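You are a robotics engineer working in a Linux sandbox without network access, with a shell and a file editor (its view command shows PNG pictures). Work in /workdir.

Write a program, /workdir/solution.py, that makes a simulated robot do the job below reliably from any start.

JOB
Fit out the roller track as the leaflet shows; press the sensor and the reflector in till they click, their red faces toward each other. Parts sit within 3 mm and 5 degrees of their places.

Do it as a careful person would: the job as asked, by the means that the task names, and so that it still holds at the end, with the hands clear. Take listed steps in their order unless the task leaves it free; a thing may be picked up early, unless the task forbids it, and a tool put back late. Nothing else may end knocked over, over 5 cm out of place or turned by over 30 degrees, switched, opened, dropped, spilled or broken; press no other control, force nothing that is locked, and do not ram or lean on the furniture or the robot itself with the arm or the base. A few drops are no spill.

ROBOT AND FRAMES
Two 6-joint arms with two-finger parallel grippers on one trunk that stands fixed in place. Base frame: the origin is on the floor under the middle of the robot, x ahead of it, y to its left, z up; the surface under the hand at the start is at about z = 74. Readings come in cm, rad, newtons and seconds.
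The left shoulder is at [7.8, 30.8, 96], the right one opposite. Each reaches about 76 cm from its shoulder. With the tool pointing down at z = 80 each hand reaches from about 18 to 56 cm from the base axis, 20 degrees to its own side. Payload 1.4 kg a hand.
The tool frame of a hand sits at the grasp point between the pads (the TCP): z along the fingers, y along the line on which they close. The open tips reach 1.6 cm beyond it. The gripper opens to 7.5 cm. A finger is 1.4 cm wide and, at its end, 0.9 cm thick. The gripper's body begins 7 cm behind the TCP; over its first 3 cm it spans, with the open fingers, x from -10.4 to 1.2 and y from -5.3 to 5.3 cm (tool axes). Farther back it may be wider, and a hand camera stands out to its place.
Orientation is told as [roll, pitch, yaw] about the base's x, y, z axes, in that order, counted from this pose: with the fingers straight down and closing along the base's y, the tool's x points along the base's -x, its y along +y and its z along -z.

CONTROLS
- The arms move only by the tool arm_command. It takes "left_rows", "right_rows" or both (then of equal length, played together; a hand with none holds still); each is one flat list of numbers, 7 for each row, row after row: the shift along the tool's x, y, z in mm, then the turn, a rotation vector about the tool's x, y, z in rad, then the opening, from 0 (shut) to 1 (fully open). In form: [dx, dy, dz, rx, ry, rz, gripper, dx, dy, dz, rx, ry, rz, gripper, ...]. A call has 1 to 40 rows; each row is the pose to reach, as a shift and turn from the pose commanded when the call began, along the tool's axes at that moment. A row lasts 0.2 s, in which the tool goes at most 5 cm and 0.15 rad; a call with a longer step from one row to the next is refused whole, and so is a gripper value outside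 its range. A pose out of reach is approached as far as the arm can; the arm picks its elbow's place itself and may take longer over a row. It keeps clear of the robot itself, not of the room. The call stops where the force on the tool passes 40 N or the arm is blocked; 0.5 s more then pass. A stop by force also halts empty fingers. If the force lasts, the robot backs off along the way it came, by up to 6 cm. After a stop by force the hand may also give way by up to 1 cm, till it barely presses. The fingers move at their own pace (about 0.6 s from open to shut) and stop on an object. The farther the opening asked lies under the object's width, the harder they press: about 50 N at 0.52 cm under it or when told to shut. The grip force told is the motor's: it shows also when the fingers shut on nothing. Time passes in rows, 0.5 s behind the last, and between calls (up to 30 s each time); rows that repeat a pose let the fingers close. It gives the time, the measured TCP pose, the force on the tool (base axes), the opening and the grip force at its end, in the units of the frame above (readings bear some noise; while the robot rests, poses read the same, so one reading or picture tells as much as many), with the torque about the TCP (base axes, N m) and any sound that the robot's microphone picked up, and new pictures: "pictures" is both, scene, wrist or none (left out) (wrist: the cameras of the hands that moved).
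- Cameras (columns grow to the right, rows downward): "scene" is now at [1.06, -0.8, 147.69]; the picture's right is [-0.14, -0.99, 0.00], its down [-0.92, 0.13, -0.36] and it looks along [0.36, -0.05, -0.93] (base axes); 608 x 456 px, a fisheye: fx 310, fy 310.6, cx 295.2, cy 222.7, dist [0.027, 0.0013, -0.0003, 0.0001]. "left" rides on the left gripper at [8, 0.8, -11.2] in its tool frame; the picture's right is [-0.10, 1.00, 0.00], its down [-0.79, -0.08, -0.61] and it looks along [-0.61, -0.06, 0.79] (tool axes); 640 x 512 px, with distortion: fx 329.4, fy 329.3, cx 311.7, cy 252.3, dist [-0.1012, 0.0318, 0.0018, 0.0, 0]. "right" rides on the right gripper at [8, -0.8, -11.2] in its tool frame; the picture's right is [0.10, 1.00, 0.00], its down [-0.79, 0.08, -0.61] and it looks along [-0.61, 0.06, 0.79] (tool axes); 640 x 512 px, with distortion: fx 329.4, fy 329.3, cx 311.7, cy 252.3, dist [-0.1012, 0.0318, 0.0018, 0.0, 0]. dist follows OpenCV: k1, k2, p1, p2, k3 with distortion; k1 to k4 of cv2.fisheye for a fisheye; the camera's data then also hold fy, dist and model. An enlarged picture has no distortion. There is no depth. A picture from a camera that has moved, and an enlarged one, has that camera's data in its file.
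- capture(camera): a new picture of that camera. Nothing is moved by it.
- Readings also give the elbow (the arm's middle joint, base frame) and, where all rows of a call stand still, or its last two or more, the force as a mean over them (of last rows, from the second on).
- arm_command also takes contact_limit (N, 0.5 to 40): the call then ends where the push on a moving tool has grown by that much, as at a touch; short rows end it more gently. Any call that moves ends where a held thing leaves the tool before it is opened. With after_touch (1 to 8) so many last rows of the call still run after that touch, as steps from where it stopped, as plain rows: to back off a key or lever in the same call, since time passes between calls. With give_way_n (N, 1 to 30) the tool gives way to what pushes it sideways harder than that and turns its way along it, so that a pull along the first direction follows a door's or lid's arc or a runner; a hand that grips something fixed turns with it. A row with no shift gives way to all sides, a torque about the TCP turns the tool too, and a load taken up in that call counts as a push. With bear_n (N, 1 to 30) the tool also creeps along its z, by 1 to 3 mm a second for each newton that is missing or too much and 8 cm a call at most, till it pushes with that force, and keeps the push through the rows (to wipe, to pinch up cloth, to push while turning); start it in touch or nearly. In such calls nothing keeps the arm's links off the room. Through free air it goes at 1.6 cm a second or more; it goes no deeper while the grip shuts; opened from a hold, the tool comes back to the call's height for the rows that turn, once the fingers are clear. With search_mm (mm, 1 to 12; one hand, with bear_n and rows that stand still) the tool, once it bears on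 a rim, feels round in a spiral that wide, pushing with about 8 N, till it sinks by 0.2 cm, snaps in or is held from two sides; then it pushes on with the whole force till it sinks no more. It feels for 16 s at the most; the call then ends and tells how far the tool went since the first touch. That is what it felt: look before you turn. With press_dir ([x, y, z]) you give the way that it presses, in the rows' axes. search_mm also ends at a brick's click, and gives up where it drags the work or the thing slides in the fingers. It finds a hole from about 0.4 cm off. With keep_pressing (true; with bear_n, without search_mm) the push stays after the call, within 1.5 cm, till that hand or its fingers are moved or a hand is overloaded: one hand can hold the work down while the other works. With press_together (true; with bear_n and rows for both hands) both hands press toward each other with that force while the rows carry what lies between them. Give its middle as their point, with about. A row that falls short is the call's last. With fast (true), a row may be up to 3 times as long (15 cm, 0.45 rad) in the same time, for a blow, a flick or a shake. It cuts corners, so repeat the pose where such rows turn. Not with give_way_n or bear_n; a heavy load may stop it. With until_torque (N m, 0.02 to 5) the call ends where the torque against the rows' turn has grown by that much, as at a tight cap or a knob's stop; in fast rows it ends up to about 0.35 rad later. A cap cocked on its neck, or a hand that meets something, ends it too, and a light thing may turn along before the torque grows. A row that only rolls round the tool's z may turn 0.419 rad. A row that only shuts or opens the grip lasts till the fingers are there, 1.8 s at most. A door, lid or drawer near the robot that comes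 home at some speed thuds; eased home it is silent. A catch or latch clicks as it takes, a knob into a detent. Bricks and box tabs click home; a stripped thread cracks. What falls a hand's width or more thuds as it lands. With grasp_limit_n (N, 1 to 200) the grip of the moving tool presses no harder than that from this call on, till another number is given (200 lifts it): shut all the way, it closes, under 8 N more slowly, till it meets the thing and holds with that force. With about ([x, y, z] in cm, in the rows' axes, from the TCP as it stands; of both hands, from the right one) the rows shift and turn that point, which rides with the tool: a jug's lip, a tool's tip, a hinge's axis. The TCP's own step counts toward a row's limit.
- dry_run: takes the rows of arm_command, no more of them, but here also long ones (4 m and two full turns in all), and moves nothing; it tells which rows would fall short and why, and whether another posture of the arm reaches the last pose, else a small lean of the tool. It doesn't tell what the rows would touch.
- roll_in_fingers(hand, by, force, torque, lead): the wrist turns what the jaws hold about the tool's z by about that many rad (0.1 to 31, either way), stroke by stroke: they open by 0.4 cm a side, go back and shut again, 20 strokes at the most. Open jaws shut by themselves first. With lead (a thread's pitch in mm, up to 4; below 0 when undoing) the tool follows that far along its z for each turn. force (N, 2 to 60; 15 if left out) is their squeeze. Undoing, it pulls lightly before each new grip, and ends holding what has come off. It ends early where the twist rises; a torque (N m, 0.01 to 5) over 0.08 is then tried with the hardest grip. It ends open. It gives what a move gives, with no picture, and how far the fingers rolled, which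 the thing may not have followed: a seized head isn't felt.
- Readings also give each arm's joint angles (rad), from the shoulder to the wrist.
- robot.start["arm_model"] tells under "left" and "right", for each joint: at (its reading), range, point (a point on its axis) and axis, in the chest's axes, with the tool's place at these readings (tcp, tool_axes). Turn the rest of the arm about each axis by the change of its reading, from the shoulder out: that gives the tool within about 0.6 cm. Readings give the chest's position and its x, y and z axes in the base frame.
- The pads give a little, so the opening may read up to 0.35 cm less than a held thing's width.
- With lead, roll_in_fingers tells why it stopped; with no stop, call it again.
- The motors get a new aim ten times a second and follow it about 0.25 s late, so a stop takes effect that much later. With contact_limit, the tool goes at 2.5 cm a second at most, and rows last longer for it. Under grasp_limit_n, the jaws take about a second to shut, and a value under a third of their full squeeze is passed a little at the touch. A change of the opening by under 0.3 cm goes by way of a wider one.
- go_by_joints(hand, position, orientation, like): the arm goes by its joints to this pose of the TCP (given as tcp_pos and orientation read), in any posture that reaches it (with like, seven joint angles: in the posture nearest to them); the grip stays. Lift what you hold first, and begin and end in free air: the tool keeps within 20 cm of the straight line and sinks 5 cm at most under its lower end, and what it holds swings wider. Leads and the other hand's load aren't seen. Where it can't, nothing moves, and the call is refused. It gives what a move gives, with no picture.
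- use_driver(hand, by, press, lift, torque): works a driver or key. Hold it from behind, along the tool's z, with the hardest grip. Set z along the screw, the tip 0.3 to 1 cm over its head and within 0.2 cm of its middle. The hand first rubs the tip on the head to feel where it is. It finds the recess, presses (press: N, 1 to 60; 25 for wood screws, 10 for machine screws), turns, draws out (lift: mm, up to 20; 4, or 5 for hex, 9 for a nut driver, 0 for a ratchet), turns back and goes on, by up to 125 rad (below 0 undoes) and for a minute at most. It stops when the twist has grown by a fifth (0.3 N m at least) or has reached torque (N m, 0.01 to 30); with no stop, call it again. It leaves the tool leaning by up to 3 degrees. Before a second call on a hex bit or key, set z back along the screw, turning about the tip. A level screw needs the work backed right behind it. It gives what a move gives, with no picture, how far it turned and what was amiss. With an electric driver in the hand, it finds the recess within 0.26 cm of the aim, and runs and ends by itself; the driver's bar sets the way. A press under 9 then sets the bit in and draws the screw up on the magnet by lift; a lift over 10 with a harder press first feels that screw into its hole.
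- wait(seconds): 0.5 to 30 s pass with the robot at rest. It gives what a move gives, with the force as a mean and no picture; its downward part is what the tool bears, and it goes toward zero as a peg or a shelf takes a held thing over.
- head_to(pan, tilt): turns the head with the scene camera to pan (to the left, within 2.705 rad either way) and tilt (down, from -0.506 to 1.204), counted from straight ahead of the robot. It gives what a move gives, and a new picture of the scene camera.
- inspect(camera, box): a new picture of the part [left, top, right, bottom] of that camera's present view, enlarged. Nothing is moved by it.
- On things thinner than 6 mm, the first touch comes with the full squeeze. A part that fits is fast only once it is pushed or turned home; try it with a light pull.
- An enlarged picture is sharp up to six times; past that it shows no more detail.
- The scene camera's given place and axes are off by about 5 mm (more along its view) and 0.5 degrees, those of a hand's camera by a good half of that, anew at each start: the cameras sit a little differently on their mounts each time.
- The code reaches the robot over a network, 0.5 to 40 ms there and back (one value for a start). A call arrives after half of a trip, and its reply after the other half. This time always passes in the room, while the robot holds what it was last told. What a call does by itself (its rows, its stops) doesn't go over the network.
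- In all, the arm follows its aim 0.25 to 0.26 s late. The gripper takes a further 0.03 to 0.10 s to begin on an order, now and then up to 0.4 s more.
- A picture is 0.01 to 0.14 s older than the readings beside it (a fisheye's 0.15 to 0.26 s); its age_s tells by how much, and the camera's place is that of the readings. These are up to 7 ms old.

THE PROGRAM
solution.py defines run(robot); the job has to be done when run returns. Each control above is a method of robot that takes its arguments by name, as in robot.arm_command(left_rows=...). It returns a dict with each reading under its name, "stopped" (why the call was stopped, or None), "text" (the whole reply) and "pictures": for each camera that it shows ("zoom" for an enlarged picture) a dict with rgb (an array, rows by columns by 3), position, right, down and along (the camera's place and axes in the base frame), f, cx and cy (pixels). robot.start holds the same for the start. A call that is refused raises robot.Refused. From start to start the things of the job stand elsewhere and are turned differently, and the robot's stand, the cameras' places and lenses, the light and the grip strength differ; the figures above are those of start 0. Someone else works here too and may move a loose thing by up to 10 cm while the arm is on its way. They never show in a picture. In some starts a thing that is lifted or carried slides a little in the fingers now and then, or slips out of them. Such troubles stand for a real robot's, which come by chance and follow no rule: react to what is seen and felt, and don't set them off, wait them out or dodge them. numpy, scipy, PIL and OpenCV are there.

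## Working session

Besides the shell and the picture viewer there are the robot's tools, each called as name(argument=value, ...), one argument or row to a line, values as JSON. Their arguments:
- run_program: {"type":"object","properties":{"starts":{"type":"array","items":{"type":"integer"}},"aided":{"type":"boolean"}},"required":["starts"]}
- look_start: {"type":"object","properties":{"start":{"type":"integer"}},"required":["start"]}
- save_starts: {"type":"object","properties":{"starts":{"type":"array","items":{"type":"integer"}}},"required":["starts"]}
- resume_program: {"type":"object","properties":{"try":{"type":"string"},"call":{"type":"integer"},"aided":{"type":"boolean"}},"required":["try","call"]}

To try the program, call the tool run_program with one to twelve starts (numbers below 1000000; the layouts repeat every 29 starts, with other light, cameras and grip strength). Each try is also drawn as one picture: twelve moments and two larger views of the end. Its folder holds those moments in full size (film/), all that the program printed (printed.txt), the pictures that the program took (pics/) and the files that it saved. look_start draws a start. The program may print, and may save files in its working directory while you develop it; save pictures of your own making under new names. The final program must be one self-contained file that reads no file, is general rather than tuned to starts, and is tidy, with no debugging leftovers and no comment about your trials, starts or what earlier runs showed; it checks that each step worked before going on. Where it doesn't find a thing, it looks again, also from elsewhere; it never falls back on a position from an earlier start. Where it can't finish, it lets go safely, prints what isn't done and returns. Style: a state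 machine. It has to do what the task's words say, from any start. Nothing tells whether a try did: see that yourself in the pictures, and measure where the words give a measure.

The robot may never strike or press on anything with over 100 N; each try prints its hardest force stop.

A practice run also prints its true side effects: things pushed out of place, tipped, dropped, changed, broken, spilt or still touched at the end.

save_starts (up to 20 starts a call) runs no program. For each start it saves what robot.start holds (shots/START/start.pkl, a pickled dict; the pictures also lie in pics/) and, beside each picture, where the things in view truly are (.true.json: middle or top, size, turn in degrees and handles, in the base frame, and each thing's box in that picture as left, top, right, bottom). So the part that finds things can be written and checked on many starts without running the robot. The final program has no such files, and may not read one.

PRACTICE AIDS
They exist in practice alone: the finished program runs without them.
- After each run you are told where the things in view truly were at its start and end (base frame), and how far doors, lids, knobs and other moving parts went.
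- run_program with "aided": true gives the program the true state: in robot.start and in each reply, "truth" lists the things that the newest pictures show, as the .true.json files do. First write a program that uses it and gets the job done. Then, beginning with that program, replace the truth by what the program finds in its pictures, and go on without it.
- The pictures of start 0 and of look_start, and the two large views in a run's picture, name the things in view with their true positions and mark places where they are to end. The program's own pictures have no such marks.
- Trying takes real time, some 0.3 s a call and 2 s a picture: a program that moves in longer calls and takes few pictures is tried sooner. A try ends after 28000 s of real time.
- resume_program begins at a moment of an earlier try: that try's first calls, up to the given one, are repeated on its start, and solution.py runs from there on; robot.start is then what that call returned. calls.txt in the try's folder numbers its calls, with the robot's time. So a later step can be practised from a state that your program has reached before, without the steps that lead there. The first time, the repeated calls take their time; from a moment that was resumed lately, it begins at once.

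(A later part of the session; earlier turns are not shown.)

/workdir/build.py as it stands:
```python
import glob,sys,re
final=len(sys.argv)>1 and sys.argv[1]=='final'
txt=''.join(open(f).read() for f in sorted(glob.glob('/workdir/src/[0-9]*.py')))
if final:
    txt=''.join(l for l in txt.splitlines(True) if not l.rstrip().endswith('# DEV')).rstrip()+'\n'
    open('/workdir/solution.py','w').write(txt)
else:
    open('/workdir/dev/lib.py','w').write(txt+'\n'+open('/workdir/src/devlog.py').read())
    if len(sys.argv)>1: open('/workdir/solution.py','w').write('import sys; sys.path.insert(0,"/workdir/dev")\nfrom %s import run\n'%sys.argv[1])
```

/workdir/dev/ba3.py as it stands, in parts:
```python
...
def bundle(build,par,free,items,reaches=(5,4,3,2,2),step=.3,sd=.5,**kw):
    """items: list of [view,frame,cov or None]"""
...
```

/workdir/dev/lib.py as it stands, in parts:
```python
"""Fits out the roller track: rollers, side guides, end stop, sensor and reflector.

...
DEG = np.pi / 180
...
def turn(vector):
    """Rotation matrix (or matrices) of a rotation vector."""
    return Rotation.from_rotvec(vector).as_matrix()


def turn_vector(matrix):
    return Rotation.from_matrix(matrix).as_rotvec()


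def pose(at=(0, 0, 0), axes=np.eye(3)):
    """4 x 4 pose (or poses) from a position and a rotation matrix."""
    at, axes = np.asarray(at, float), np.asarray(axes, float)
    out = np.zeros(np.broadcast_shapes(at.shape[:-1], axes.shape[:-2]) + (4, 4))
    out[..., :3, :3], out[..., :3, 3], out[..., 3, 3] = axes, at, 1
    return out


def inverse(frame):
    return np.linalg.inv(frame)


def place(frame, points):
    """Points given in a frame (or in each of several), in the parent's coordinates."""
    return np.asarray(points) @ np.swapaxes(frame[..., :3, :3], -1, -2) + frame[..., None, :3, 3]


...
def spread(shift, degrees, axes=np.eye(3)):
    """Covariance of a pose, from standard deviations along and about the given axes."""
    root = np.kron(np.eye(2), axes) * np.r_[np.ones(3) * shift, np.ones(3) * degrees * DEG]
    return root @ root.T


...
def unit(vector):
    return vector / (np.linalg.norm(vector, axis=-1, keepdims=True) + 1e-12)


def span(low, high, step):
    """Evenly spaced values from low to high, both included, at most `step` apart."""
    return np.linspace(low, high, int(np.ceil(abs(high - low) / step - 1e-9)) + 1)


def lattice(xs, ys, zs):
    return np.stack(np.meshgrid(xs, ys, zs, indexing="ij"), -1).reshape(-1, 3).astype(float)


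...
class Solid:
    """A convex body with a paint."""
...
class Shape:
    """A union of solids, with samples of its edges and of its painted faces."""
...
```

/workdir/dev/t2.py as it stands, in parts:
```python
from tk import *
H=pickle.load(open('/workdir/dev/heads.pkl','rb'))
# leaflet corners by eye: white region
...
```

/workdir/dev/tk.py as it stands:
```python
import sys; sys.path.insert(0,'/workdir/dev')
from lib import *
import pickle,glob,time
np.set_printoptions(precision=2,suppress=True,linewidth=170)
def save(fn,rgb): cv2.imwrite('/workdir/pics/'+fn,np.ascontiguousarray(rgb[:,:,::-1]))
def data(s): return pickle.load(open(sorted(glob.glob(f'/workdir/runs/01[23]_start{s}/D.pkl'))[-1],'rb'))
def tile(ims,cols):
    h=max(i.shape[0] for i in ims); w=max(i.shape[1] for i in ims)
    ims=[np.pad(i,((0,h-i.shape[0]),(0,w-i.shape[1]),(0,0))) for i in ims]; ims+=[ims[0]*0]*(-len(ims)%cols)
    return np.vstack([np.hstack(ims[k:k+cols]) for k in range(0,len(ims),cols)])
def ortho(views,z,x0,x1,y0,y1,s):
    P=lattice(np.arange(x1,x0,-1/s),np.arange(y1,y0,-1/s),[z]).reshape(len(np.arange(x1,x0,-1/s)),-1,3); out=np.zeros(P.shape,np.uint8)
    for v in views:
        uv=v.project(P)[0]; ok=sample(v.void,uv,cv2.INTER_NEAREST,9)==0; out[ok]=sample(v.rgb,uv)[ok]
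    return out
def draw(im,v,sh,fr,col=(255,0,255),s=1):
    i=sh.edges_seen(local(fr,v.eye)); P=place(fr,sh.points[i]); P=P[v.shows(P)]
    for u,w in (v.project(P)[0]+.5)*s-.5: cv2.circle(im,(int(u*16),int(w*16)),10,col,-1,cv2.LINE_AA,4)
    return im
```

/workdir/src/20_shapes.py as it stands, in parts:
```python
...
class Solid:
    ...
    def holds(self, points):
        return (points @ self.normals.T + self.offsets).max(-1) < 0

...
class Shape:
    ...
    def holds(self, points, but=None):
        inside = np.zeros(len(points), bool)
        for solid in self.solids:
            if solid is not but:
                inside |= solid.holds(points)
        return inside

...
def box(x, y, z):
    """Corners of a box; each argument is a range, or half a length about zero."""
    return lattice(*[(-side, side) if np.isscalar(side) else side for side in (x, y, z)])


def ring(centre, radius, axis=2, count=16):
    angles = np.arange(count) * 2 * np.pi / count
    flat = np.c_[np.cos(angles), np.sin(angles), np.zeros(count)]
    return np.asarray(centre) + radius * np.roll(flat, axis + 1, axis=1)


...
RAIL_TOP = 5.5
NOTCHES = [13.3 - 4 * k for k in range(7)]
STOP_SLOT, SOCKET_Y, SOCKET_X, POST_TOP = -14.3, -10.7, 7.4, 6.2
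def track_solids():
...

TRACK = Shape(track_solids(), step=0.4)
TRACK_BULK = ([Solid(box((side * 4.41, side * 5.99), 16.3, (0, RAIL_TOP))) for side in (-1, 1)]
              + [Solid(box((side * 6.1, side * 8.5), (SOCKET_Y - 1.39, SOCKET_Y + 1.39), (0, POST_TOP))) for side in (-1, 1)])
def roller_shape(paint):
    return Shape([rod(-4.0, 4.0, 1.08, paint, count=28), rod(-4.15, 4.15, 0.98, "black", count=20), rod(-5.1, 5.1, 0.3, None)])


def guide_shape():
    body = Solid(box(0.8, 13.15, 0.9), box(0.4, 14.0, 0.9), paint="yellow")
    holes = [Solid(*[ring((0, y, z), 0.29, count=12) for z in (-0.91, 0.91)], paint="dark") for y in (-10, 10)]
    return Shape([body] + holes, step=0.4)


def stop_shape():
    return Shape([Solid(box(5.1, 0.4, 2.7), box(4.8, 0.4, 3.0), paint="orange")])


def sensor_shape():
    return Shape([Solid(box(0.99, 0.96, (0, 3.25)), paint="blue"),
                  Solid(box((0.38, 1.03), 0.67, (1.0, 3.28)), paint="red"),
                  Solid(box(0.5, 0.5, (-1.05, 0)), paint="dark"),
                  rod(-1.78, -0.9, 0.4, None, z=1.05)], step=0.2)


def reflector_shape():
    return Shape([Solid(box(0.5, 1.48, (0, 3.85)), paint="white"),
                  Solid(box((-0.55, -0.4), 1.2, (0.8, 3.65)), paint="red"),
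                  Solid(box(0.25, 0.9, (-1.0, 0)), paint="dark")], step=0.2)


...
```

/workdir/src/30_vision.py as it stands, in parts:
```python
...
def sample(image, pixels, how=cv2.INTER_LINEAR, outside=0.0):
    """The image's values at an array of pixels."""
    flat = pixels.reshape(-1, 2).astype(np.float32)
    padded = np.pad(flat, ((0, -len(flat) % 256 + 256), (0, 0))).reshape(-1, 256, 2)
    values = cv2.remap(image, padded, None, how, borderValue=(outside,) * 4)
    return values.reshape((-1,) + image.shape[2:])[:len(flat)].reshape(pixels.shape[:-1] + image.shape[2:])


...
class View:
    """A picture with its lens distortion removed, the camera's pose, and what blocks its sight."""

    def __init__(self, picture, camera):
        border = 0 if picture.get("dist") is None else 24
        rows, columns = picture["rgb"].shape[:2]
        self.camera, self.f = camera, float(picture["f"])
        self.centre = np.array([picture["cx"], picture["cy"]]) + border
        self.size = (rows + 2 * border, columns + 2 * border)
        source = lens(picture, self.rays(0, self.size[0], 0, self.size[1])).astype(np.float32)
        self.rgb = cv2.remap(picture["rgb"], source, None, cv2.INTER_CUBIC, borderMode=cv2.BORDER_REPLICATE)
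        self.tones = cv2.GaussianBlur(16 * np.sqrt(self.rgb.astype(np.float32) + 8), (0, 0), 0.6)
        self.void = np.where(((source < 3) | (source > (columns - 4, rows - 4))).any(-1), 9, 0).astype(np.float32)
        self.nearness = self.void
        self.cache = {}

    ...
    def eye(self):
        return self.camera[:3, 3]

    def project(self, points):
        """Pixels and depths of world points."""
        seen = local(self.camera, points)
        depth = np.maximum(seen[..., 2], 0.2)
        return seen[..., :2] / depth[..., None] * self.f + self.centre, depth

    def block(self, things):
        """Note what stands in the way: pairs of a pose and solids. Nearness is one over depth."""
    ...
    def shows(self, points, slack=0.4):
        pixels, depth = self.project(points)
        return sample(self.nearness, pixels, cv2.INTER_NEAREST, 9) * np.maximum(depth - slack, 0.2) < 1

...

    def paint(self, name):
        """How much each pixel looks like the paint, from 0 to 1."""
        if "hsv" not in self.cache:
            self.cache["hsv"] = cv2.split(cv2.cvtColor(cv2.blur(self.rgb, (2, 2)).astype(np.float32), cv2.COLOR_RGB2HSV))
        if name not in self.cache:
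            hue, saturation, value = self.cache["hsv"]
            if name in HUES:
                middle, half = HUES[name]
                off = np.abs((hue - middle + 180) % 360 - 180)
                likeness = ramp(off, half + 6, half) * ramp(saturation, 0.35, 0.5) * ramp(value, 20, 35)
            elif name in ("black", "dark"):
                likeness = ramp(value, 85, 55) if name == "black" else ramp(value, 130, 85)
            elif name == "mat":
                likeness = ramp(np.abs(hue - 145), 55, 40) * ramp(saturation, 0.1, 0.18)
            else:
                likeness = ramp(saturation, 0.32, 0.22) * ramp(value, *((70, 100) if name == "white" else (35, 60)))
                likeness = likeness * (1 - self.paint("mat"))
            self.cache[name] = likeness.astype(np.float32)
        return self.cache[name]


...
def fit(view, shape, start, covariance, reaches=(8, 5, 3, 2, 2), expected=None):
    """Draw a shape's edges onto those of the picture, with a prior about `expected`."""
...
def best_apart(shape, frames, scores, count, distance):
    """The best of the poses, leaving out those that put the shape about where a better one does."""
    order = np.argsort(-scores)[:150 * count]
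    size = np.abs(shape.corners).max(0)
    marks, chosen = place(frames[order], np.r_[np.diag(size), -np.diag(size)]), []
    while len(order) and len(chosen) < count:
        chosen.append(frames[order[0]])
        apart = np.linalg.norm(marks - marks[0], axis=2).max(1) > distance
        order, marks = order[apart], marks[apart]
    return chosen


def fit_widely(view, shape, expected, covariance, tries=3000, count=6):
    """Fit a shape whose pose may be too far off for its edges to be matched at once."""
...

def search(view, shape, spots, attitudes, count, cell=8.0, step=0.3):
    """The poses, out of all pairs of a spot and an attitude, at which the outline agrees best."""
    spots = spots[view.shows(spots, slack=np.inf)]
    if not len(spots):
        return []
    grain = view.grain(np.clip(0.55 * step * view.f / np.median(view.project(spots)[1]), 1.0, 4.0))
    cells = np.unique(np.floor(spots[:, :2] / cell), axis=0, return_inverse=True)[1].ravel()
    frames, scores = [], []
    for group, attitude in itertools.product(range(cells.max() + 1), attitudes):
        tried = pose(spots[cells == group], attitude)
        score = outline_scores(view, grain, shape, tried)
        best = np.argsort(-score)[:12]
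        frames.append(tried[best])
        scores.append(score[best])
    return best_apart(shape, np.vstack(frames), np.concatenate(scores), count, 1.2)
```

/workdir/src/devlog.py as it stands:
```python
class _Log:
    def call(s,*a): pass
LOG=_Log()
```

```bash
cd /workdir; cat > dev/t.py <<'E'
from ba3 import *
H=pickle.load(open('/workdir/dev/heads.pkl','rb')); items=[]
P=dict(w=21.,h=26.4,d=13.4,t=.3,z0=.15)
def build(q):
    g=type('o',(),q); return [np.vstack([box((0,g.t),g.w,(g.z0,g.z0)),box((g.d,g.d+g.t),g.w,(g.h,g.h))])]
sh=Shape([Solid(build(P)[0])],1.0,outline_only=True); ims=[]
for s in range(15):
    D=data(s); v=View(D['leaflet'],H[s]).block([(np.eye(4),TRACK_BULK)])
    c=search(v,sh,lattice(span(9,20,.4),span(-8,8,.4),[0]),turn(np.outer(span(-8,8,1)*DEG,Z)),4,cell=50,step=.8)
    cov=spread([1,1,.05],[.1,.1,2]); f=max((fit(v,sh,k,cov,(12,8,5,3,2)) for k in c),key=lambda f:f.merit); items.append([v,f.pose,cov])
P,sh=bundle(build,P,['h','d','w'],items,(10,8,6,4,3,3,2,2),step=1,sd=2,outline_only=True)
for s,it in enumerate(items):
    t=[t['centre']-data(s)['track'] for t in data(s)['start']['truth'] if t['name']=='leaflet']
    print(s,it[1][:3,3],turn_vector(it[1][:3,:3])[2]/DEG,fit(it[0],sh,it[1],cov).edges,t)
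# colours
for s in (0,5,7,12):
    D=data(s); o=[]
    for k,pts in((3,lattice(span(-6,-3,.5),span(30,40,1),[.6])),(2,lattice([-5.6],span(0,9,.3),[5.5])),(2,lattice(span(3,3.5,.5),span(5,15,1),[.8])),(2,lattice([-11.],span(0,20,1),[0])),(0,lattice(span(-7.5,-6,.5),[-36.5,-40.5],[.6]))):
        v=View(D['zooms'][k],H[s]); o.append(np.median(sample(v.rgb,v.project(pts)[0]),0))
    print(s,*o)
E
python dev/t.py
```

```text
med 0.052 h=25.507(0.027) d=14.713(0.036) w=21.127(0.008)
0 [13.37 -0.36 -0.03] -0.9046864660224878 0.7487951294206633 []
1 [14.65 -0.74  0.05] -2.5355342765605715 0.7457199600791469 []
2 [14.1  -0.68  0.  ] 1.0954149242238251 0.7530639234500316 []
3 [15.15 -0.43  0.02] -0.6002006284810955 0.7147109572009971 [array([24.3, -0.6, 13.3])]
4 [14.48 -1.22  0.03] 0.02024045700862032 0.7398549104583801 [array([23.7, -1.3, 13.3])]
5 [12.25 -1.2  -0.02] -0.23957774047036068 0.7491174399702498 [array([21.5, -1.4, 13.3])]
6 [13.5  -1.99  0.04] 0.9872021986486711 0.7537197789388661 [array([22.7, -1.9, 13.3])]
7 [12.17 -1.88  0.02] -0.09737620560845374 0.7499988063147611 [array([21.3, -2. , 13.3])]
8 [14.5  -1.24  0.03] 0.04766282834273816 0.7274218772021797 []
9 [13.49 -1.64 -0.03] -2.0697223171889876 0.7514419781435657 [array([22.6, -2.2, 13.3])]
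10 [14.76  0.36  0.02] -0.4504809587364484 0.7448120040260267 []
11 [14.52 -1.22  0.03] 0.007724374366979381 0.7513443037571543 []
12 [14.5  -1.23  0.03] 0.005611456867030373 0.7541675626872207 []
13 [14.51 -1.22  0.01] -0.08318854569736814 0.7570468294281861 []
14 [14.87  0.32  0.01] 0.00424552181871467 0.7356608171069995 [array([24.1,  0.2, 13.3])]
0 [173. 174. 173.] [204. 200. 197.] [141.  142.5 144.5] [121. 151. 137.] [196.5 197.5 197. ]
5 [122. 126. 130.] [168. 171. 173.] [64.  67.  72.5] [ 93. 121. 112.] [155.  160.  164.5]
7 [143. 145. 150.] [181. 179. 181.] [74. 74. 80.] [109. 138. 129.] [173.  173.  179.5]
12 [146. 137. 121.] [171. 158. 139.] [67.5 63.  58. ] [ 95. 112.  90.] [168.  158.  141.5]
```

```bash
cd /workdir; python - <<'E'
f='src/20_shapes.py'; s=open(f).read()
s=s.replace('''TRACK = Shape(track_solids(), step=0.4)
''','''def fixture_solids():
    """The roller tray and the holder strip, which are bolted to the bench beside the track."""
    solids = [Solid(box((-10.5, 14.45), (23.3, 43.25), (0, 0.6))), Solid(box((-8.0, 16.9), (-41.05, -35.9), (0, 0.6)))]
    solids += [Solid(box(0.37, 0.17, (0.6, 1.0)) + at) for at in lattice([-7.5, -0.9, 4.9, 11.5], 24.9 + 2.4 * np.arange(8), [0])]
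    solids += [Solid(box(1.07, 1.39, (0.6, 1.8)) + (x, -38.5, 0)) for x in (-4.1, 1.3)]
    solids += [Solid(box(0.59, 0.34, (0.6, 1.75)) + at) for at in lattice([6.6, 13.4], [-39.3, -37.7], [0])]
    return solids + [Solid(*[ring((x, y, z), 0.42) for z in (0.6, 0.97)]) for x, y in ((2, 28.5), (2, 38.1), (-6.9, -38.5), (15.9, -38.5))]


TRACK = Shape(track_solids(), step=0.4)
FIXTURES = Shape(TRACK.solids + fixture_solids(), step=0.4)
PALLET = [Solid(box((-9.0, 15.1), (51.2, 80), (0, 3.0))), Solid(box((-3.5, 10), (52.0, 54.5), (0, 6.5)))]
NEXT_BENCH = [Solid(box((-35, 45), (-75, -53), (0, 5.5)))]
LEAFLET = Shape([Solid(box((0, 0.3), 21.1, (0.15, 0.15)), box((14.7, 15.0), 21.1, (25.5, 25.5)))], step=1.0, outline_only=True)
LEAFLET_BULK = [Solid(box((-0.1, 20), 21.2, (0, 0)), box((14.5, 20), 21.2, (26.5, 26.5)))]
BENCH_X, BENCH_Y = (-15.1, 40.0), (-48.5, 62.0)
''')
open(f,'w').write(s)
f='src/30_vision.py'; s=open(f).read()
s=s.replace('''    def __init__(self, picture, camera):
''','''    def __init__(self, picture, camera, tint=(1, 1, 1)):
''').replace('''self.camera, self.f = camera, float(picture["f"])''','''self.camera, self.tint, self.f = camera, np.float32(tint), float(picture["f"])''')
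s=s.replace('''            self.cache["hsv"] = cv2.split(cv2.cvtColor(cv2.blur(self.rgb, (2, 2)).astype(np.float32), cv2.COLOR_RGB2HSV))
''','''            self.cache["hsv"] = cv2.split(cv2.cvtColor(cv2.GaussianBlur(self.rgb / self.tint, (3, 3), 0), cv2.COLOR_RGB2HSV))
''')
s=s.replace('''    def paint(self, name):
''','''    def measure_tint(self):
        """The camera's colour cast, from the track's grey rails; None if too little of them shows."""
        points = lattice([-5.7, 5.7], span(-15, 15, 0.4), [RAIL_TOP])
        colours = sample(self.rgb, self.project(points[self.shows(points)])[0]) + 1.0
        return np.median(colours / colours.mean(1, keepdims=True), 0) if len(colours) > 30 else None

    def paint(self, name):
''')
open(f,'w').write(s)
E
cat > src/50_bench.py <<'E'
# ------------------------------------------------------------------------ parts and the bench


class Kind:
    """A sort of part. Its frame has the world's axes when it sits in its place.

    holds: ways to grip it, each (tool x, width, pad points, depths); a pad point lies `depth`
    beyond the TCP. twins: turns that leave the part as it is. entry: how far above its place it
    is just clear of the track.
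    """

    def __init__(self, name, shape, paint, places, entry, twins, holds):
        self.name, self.shape, self.paint, self.entry = name, shape, paint, entry
        self.places = [pose(at) for at in places]
        self.twins = pose(axes=turn(np.array(twins) * DEG))
        self.rolls = name.endswith("roller")
        self.body = shape.solids[0].corners
        self.middle = self.body.mean(0)
        self.radius = np.linalg.norm(shape.corners - self.middle, axis=1).max()
        self.cloud = shape.points[::max(1, len(shape.points) // 300)]
        self.rests = [np.eye(3)] if self.rolls else self.stable_attitudes()
        self.grips, self.widths, self.grip_costs = (np.array(column) for column in zip(*self.list_grips(holds)))

    def stable_attitudes(self):
        """The ways it can lie on a level surface; the first is upright."""
        hull, rests = ConvexHull(self.shape.corners), [np.eye(3)]
        for plane in hull.equations[np.argsort(hull.equations[:, 3] + hull.equations[:, :3] @ self.middle)[::-1]]:
            down = plane[:3]
            foot = self.middle - (down @ self.middle + plane[3]) * down
            known = max(-(rest @ twin[:3, :3] @ down)[2] for rest in rests for twin in self.twins) > 0.99
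            if not known and (hull.equations[:, :3] @ foot + hull.equations[:, 3]).max() < 1e-6 and -(down @ self.middle + plane[3]) < 2.5:
                rests.append(Rotation.align_vectors([-Z], [down])[0].as_matrix())
        return rests

    def list_grips(self, holds):
        for forward, width, pads, depths in holds:
            upright = np.c_[forward, np.cross(-Z, forward), -Z]
            for (rank, pad), (level, depth), pitch in itertools.product(pads, enumerate(depths), span(-60, 60, 7.5)):
                grip = pose(pad, upright @ turn(Y * pitch * DEG)) @ pose(-Z * depth)
                if not self.shape.holds(place(grip, finger_points(width + 0.3) + 0.2 * Z)).any():
                    yield grip, width, rank + 0.5 * level + (pitch / 30) ** 2

    def settled(self, frame):
        """The twin of a pose that has the part's z uppermost."""
        if self.rolls:
            side = unit(np.cross(Z, frame[:3, 0]))
            return pose(frame[:3, 3], np.c_[frame[:3, 0], side, np.cross(frame[:3, 0], side)])
        return max(frame @ self.twins, key=lambda twin: round(twin[2, 2], 3))

    def lying(self, attitude, spots):
        """Poses with this attitude and the part's middle over spots on its support."""
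        lift = -place(pose(axes=attitude), self.shape.corners)[:, 2].min()
        return pose(spots + Z * lift - attitude @ self.middle * (1, 1, 0), attitude)


@functools.lru_cache(maxsize=None)
def finger_points(width):
    """Points on the fingers' outline, in the tool frame."""
    z = span(1.6, -5.3, 0.4)
    back = np.interp(-z, [-1.6, 1.02, 4.0, 5.3], [-0.7, -2.7, -5.5, -9.5])
    thick = np.interp(-z, [-1.6, 1.0, 4.0, 5.3], [0.85, 0.95, 1.95, 2.3])
    rows = [np.c_[x + 0 * z, width / 2 + share * thick, z] for x in (back, 0.7) for share in (0, 0.5, 1)]
    points = np.vstack(rows + [lattice([-0.25, 0.25], width / 2 + np.array([0, 0.43, 0.85]), [1.6])])
    return np.vstack([points, points * (1, -1, 1)])


BODY_POINTS = np.vstack([lattice(span(-10.4, 1.2, 1.5), span(-5.3, 5.3, 1.5), [-7.0]),
                         lattice([-10.4, -6.5, -2.6, 1.2], span(-5.3, 5.3, 1.8), [-8.5, -10.0]),
                         lattice(span(6.2, 9.8, 1.2), span(-2.4, 2.4, 1.6), [-10.3, -12.0, -14.0]),
                         lattice(span(1.0, 5.0, 1.4), [-2.0, 0.0, 2.0], [-11.5])]
                        + [ring((-4.4, 0, z), 3.8, count=12) for z in span(-11, -23, 2)])

HALF_TURNS = [(0, 0, 0), (0, 0, 180), (0, 180, 0), (180, 0, 0)]
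ROLLER_HOLDS = [(-X, 2.2, [(0.8 * abs(x), (x, 0, 0)) for x in (0, -0.8, 0.8, -1.6, 1.6, -2.4, 2.4)], (0.8, 0.95, 1.1, 1.25))]
ROLLER_PLACES = [(0, y, 4.47) for y in NOTCHES]
BRAKE = Kind("brake roller", roller_shape("red"), "red", ROLLER_PLACES[2::3], 1.35, HALF_TURNS[:2], ROLLER_HOLDS)
STEEL = Kind("steel roller", roller_shape("steel"), "steel", [ROLLER_PLACES[k] for k in (0, 1, 3, 4, 6)], 1.35, HALF_TURNS[:2], ROLLER_HOLDS)
GUIDE = Kind("side guide", guide_shape(), "yellow", [(x, 1.3, RAIL_TOP + 0.9) for x in (5.2, -5.2)], 1.2, HALF_TURNS,
             [(-Y, 1.6, [(0, (0, -4, 0)), (0.3, (0, -5, 0)), (0.6, (0, -3.2, 0)), (1.5, (0, -6.5, 0))], (1.05, 1.2, 1.35))])
STOP = Kind("end stop", stop_shape(), "orange", [(0, STOP_SLOT, 5.75)], 2.75, HALF_TURNS,
            [(-X, 0.8, [(0, (0, 0, 1.6)), (0.7, (-1.5, 0, 1.6)), (0.7, (1.5, 0, 1.6))], (0.0, 0.7))])
SENSOR = Kind("sensor", sensor_shape(), "blue", [(-SOCKET_X, SOCKET_Y, POST_TOP)], 1.05, HALF_TURNS[:1],
              [(way, 1.95, [(0, (0, 0, 2.0)), (0.5, (0, 0, 2.4))], (0.6, 0.9, 1.15)) for way in (X, -X, Y, -Y)])
REFLECTOR = Kind("reflector", reflector_shape(), "white", [(SOCKET_X, SOCKET_Y, POST_TOP)], 1.0, HALF_TURNS[:1],
                 [(way, width, [(0, (0, 0, 2.5))], (0.3, 0.7, 1.15)) for way, width in ((X, 2.96), (-X, 2.96), (Y, 1.05), (-Y, 1.05))])
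KINDS = [BRAKE, STEEL, GUIDE, STOP, SENSOR, REFLECTOR]


class Part:
    def __init__(self, kind, frame, merit):
        self.kind, self.pose, self.merit = kind, kind.settled(frame), merit
        self.goal = None

    @property
    def middle(self):
        return place(self.pose, self.kind.middle[None])[0]

    @property
    def thing(self):
        return self.pose, self.kind.shape.solids

    def overlaps(self, other):
        cores = [place(inverse(b.pose) @ a.pose, (a.kind.cloud + a.kind.middle) / 2) for a, b in ((self, other), (other, self))]
        return other.kind.shape.holds(cores[0]).mean() + self.kind.shape.holds(cores[1]).mean() > 0.05


class Relief:
    """The height of everything on the bench, on a grid."""

    CELL, ORIGIN, SIZE = 0.1, np.array([-36.0, -76.0]), (860, 1570)

    def __init__(self, things, under=None):
        self.heights = np.zeros(self.SIZE, np.float32) if under is None else under.heights.copy()
        self.grown = {0: self.heights}
        for frame, solids in things:
            for solid in solids:
                cells = (place(frame, solid.corners)[:, :2] - self.ORIGIN) / self.CELL
                (a, b), (c, d) = np.clip([np.floor(cells.min(0)), np.ceil(cells.max(0)) + 1], 0, self.SIZE).astype(int)
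                points = lattice(np.arange(a, c), np.arange(b, d), [0])[:, :2] * self.CELL + self.ORIGIN
                normals = solid.normals @ frame[:3, :3].T
                rise = np.where(np.abs(normals[:, 2]) < 1e-6, 1e-6, normals[:, 2])
                levels = (normals @ frame[:3, 3] - solid.offsets + 0.01 - points @ normals[:, :2].T) / rise
                top, bottom = levels[:, rise > 0].min(1), levels[:, rise < 0].max(1)
                window = self.heights[a:c, b:d]
                np.maximum(window, np.where(top > bottom, top, 0).reshape(window.shape), out=window)

    def under(self, points, margin=0.0):
        """The greatest height within `margin` around each point."""
        if margin not in self.grown:
            size = 2 * round(margin / self.CELL) + 1
            self.grown[margin] = cv2.dilate(self.heights, cv2.getStructuringElement(cv2.MORPH_ELLIPSE, (size, size)))
        return sample(self.grown[margin], ((points[..., :2] - self.ORIGIN) / self.CELL)[..., ::-1], cv2.INTER_NEAREST)

    def clearance(self, frames, points, margin):
        """For each frame, the least height of its points over the relief."""
        points = place(frames.astype(np.float32), points.astype(np.float32))
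        return (points[..., 2] - self.under(points, margin)).min(-1)


class Bench:
    """What is known to stand on the bench."""

    def __init__(self, leaflet):
        self.parts = []
        self.leaflet = leaflet
        self.fixed = Relief([(np.eye(4), FIXTURES.solids + PALLET + NEXT_BENCH), (leaflet, LEAFLET_BULK)])

    def things(self, but=None):
        return [part.thing for part in self.parts if part is not but]

    def blockers(self, but=None):
        return self.things(but) + [(np.eye(4), TRACK_BULK), (self.leaflet, LEAFLET.solids)]

    def relief(self, but=None):
        return Relief(self.things(but), self.fixed)

    def find(self, view, kind, around=None, radius=np.inf, toppled=False):
        """All that looks like a part of this kind in the view, the likeliest first."""
        spots = lattice(span(BENCH_X[0] + 0.5, BENCH_X[1], 0.3), span(BENCH_Y[0] + 0.5, BENCH_Y[1], 0.3), [0])
        if around is not None:
            spots = spots[np.linalg.norm(spots[:, :2] - around[:2], axis=1) < radius]
        spots[:, 2] = self.fixed.under(spots, 0.4)
        spots = spots[spots[:, 2] < 1.9]
        spots[:, 2] = np.where((spots[:, 2] > 0.9) & (np.abs(spots[:, 1]) > 20), 0.6, spots[:, 2])
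        circle = 2 * np.pi / (1 + (len(kind.twins) > 1))
        yaws = turn(np.outer(span(0, circle, min(0.26, 0.55 / kind.radius))[:-1], Z))
        found = []
        for rest in kind.rests if toppled else kind.rests[:1]:
            middles = spots + Z * place(kind.lying(rest, np.zeros(3)), kind.middle[None])[0, 2]
            painted = np.maximum(view.paint(kind.paint), view.paint("red") * (kind in (SENSOR, REFLECTOR)))
            likely = sample(painted, view.project(middles)[0]) > 0.5
            for start in search(view, kind.shape, middles[likely], yaws @ rest, 3 + 2 * len(kind.places), kind.middle):
                result = fit(view, kind.shape, start, resting_spread(kind, start, 0.4, 5), (5, 4, 3, 2, 2))
                found.append(Part(kind, result.pose, result.merit))
                found[-1].fit = result  # DEV
        return sorted(found, key=lambda part: -part.merit)


def resting_spread(kind, frame, shift, degrees):
    """The doubt about a part that rests on something, given the doubt about its place and heading."""
    if kind.rolls:
        return spread([shift, shift, 0.3], [1, 4, degrees], kind.settled(frame)[:3, :3])
    return spread([shift, shift, 0.15], [1.5, 1.5, degrees])


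E
python - <<'E'
f='/workdir/src/30_vision.py'; s=open(f).read()
s=s.replace('def search(view, shape, spots, attitudes, count, cell=8.0, step=0.3):','def search(view, shape, spots, attitudes, count, middle=np.zeros(3), cell=8.0, step=0.3):')
s=s.replace('"""The poses, out of all pairs of a spot and an attitude, at which the outline agrees best."""','"""The poses at which the outline agrees best, trying every attitude with the middle at every spot."""')
s=s.replace('tried = pose(spots[cells == group], attitude)','tried = pose(spots[cells == group] - attitude @ middle, attitude)')
s=s.replace('''    return best_apart(shape, np.vstack(frames), np.concatenate(scores), count, 1.2)''','''    return best_apart(shape, np.vstack(frames), np.concatenate(scores), count, 1.5)''')
s=s.replace('''    marks, chosen = place(frames[order], np.r_[np.diag(size), -np.diag(size)]), []''','''    marks, chosen = place(frames[order], np.diag(size)), []''')
open(f,'w').write(s)
E
python build.py; cat > dev/t.py <<'E'
from tk import *
H=pickle.load(open('/workdir/dev/heads.pkl','rb'))
NAMES={'brake roller':BRAKE,'steel roller':STEEL,'side guide':GUIDE,'end stop':STOP,'light sensor':SENSOR,'reflector':REFLECTOR}
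for k in KINDS: print(k.name,len(k.grips),[(-r[2]).round(2) for r in k.rests],len(k.shape.points))
def leaf(v):
    c=search(v,LEAFLET,lattice(span(9,20,.4),span(-8,8,.4),[0]),turn(np.outer(span(-8,8,1)*DEG,Z)),4,cell=50,step=.8)
    return max((fit(v,LEAFLET,k,spread([1,1,.05],[.1,.1,2]),(12,8,5,3,2)) for k in c),key=lambda f:f.merit).pose
for s in map(int,sys.argv[1:]):
    D=data(s); B=Bench(leaf(View(D['leaflet'],H[s]).block([(np.eye(4),TRACK_BULK)]))); tint=View(D['zooms'][2],H[s]).measure_tint()
    tr=[(NAMES[t['name']],np.array(t['centre'])-D['track']+[.15,.1,0]) for t in D['head']['truth'] if t['name'] in NAMES]
    t0=time.time(); F=[]
    for z in D['zooms']:
        v=View(z,H[s],tint).block(B.blockers())
        for k in KINDS: F+=B.find(v,k)
    F.sort(key=lambda p:-p.merit); acc=[]
    for p in F:
        if p.merit>.1 and not any(p.overlaps(q) for q in acc): acc.append(p)
    print('==',s,'%.0fs'%(time.time()-t0),tint)
    for k in KINDS:
        o=[]
        for p in [p for p in acc if p.kind is k][:len(k.places)+2]:
            d=min([np.linalg.norm((p.middle-c)[:2]) for kk,c in tr if kk is k]+[99])
            o.append('%.2f(%.2f,%.2f)%s'%(p.merit,p.fit.edges,p.fit.paint,'d%.1f'%d if d<1.2 else 'X@%.0f,%.0f'%tuple(p.middle[:2])))
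        print('  ',k.name[:6],' '.join(o))
E
python dev/t.py 0 4
```

```text
brake roller 476 [array([-0., -0., -1.])] 1020
steel roller 476 [array([-0., -0., -1.])] 1020
side guide 204 [array([-0., -0., -1.]), array([ 1., -0., -0.])] 320
end stop 102 [array([-0., -0., -1.]), array([ 0.,  1., -0.])] 232
sensor 256 [array([-0., -0., -1.]), array([ 0.,  1., -0.]), array([-0., -1., -0.]), array([ 1., -0., -0.]), array([-0.92, -0.  ,  0.4 ]), array([-0.9 ,  0.36,  0.24]), array([-0.9 , -0.36,  0.24]), array([-0.02, -0.  ,  1.  ]), array([-0.8, -0. , -0.6])] 327
reflector 204 [array([-0., -0., -1.]), array([ 1., -0., -0.]), array([-1., -0., -0.]), array([-0., -1., -0.]), array([ 0.,  1., -0.]), array([ 0., -0.,  1.])] 272
== 0 45s [1.02 1.   0.98]
   brake  0.64(0.67,0.95)d0.3 0.38(0.40,0.94)d0.1
   steel  0.56(0.57,0.99)X@1,-17 0.54(0.54,1.00)X@11,27 0.50(0.55,0.91)d0.0 0.44(0.46,0.97)d0.1 0.43(0.47,0.91)X@14,2 0.40(0.43,0.93)d0.4 0.37(0.44,0.83)d0.3
   side g 0.85(0.91,0.94)d0.2 0.84(0.91,0.92)d0.2
   end st 0.59(0.63,0.94)d0.2
   sensor 0.64(0.74,0.86)d0.4
   reflec 0.65(0.78,0.83)d0.1 0.40(0.60,0.66)X@12,-23 0.39(0.43,0.91)X@-9,3
== 4 37s [1.01 1.01 0.97]
   brake  0.69(0.70,0.99)d0.1 0.49(0.51,0.95)d0.1
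   steel  0.62(0.65,0.96)d0.1 0.58(0.61,0.95)d0.1 0.57(0.63,0.90)d0.1 0.57(0.57,1.00)X@-2,-17 0.41(0.49,0.84)d0.0 0.40(0.46,0.88)X@15,1 0.36(0.37,0.98)X@-4,-39
   side g 0.86(0.91,0.94)d0.1 0.83(0.92,0.90)d0.1
   end st 0.59(0.62,0.95)d0.1
   sensor 0.57(0.65,0.88)d0.4
   reflec 0.54(0.57,0.95)d0.1 0.41(0.45,0.92)X@-9,2 0.34(0.37,0.92)X@-9,-3
```

```bash
cd /workdir; cat > dev/t2.py <<'E'
from tk import *
H=pickle.load(open('/workdir/dev/heads.pkl','rb'))
NAMES={'brake roller':BRAKE,'steel roller':STEEL}
ims=[]
for s in (0,14):
    D=data(s); vs=[View(z,H[s]).block([(np.eye(4),TRACK_BULK)]) for z in D['zooms']]
    for t in D['head']['truth']:
        if t['name'] not in NAMES: continue
        k=NAMES[t['name']]; fr=pose(np.array(t['centre'])-D['track']+[.15,.1,0],turn(Z*(t['yaw']+90)*DEG))
        v=min(vs,key=lambda v:np.abs(v.project(fr[:3,3])[0]-304).max()); f=fit_widely(v,k.shape,fr,resting_spread(k,fr,.2,2),500,2)
        u,w=v.project(fr[:3,3])[0].astype(int); u=np.clip(u,100,508); w=np.clip(w,100,508); S=1.8
        im=cv2.resize(v.rgb,None,fx=S,fy=S,interpolation=cv2.INTER_CUBIC); draw(im,v,k.shape,f.pose,s=S); im=im[int((w-100)*S):int((w+100)*S),int((u-100)*S):int((u+100)*S)].copy()
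        cv2.putText(im,'%.2f %.2f'%(f.edges,f.paint),(4,16),0,.5,(255,255,0)); ims.append(im)
save('a.png',tile(ims[:10],5))
E
python dev/t2.py
```

```text
(no output)
```

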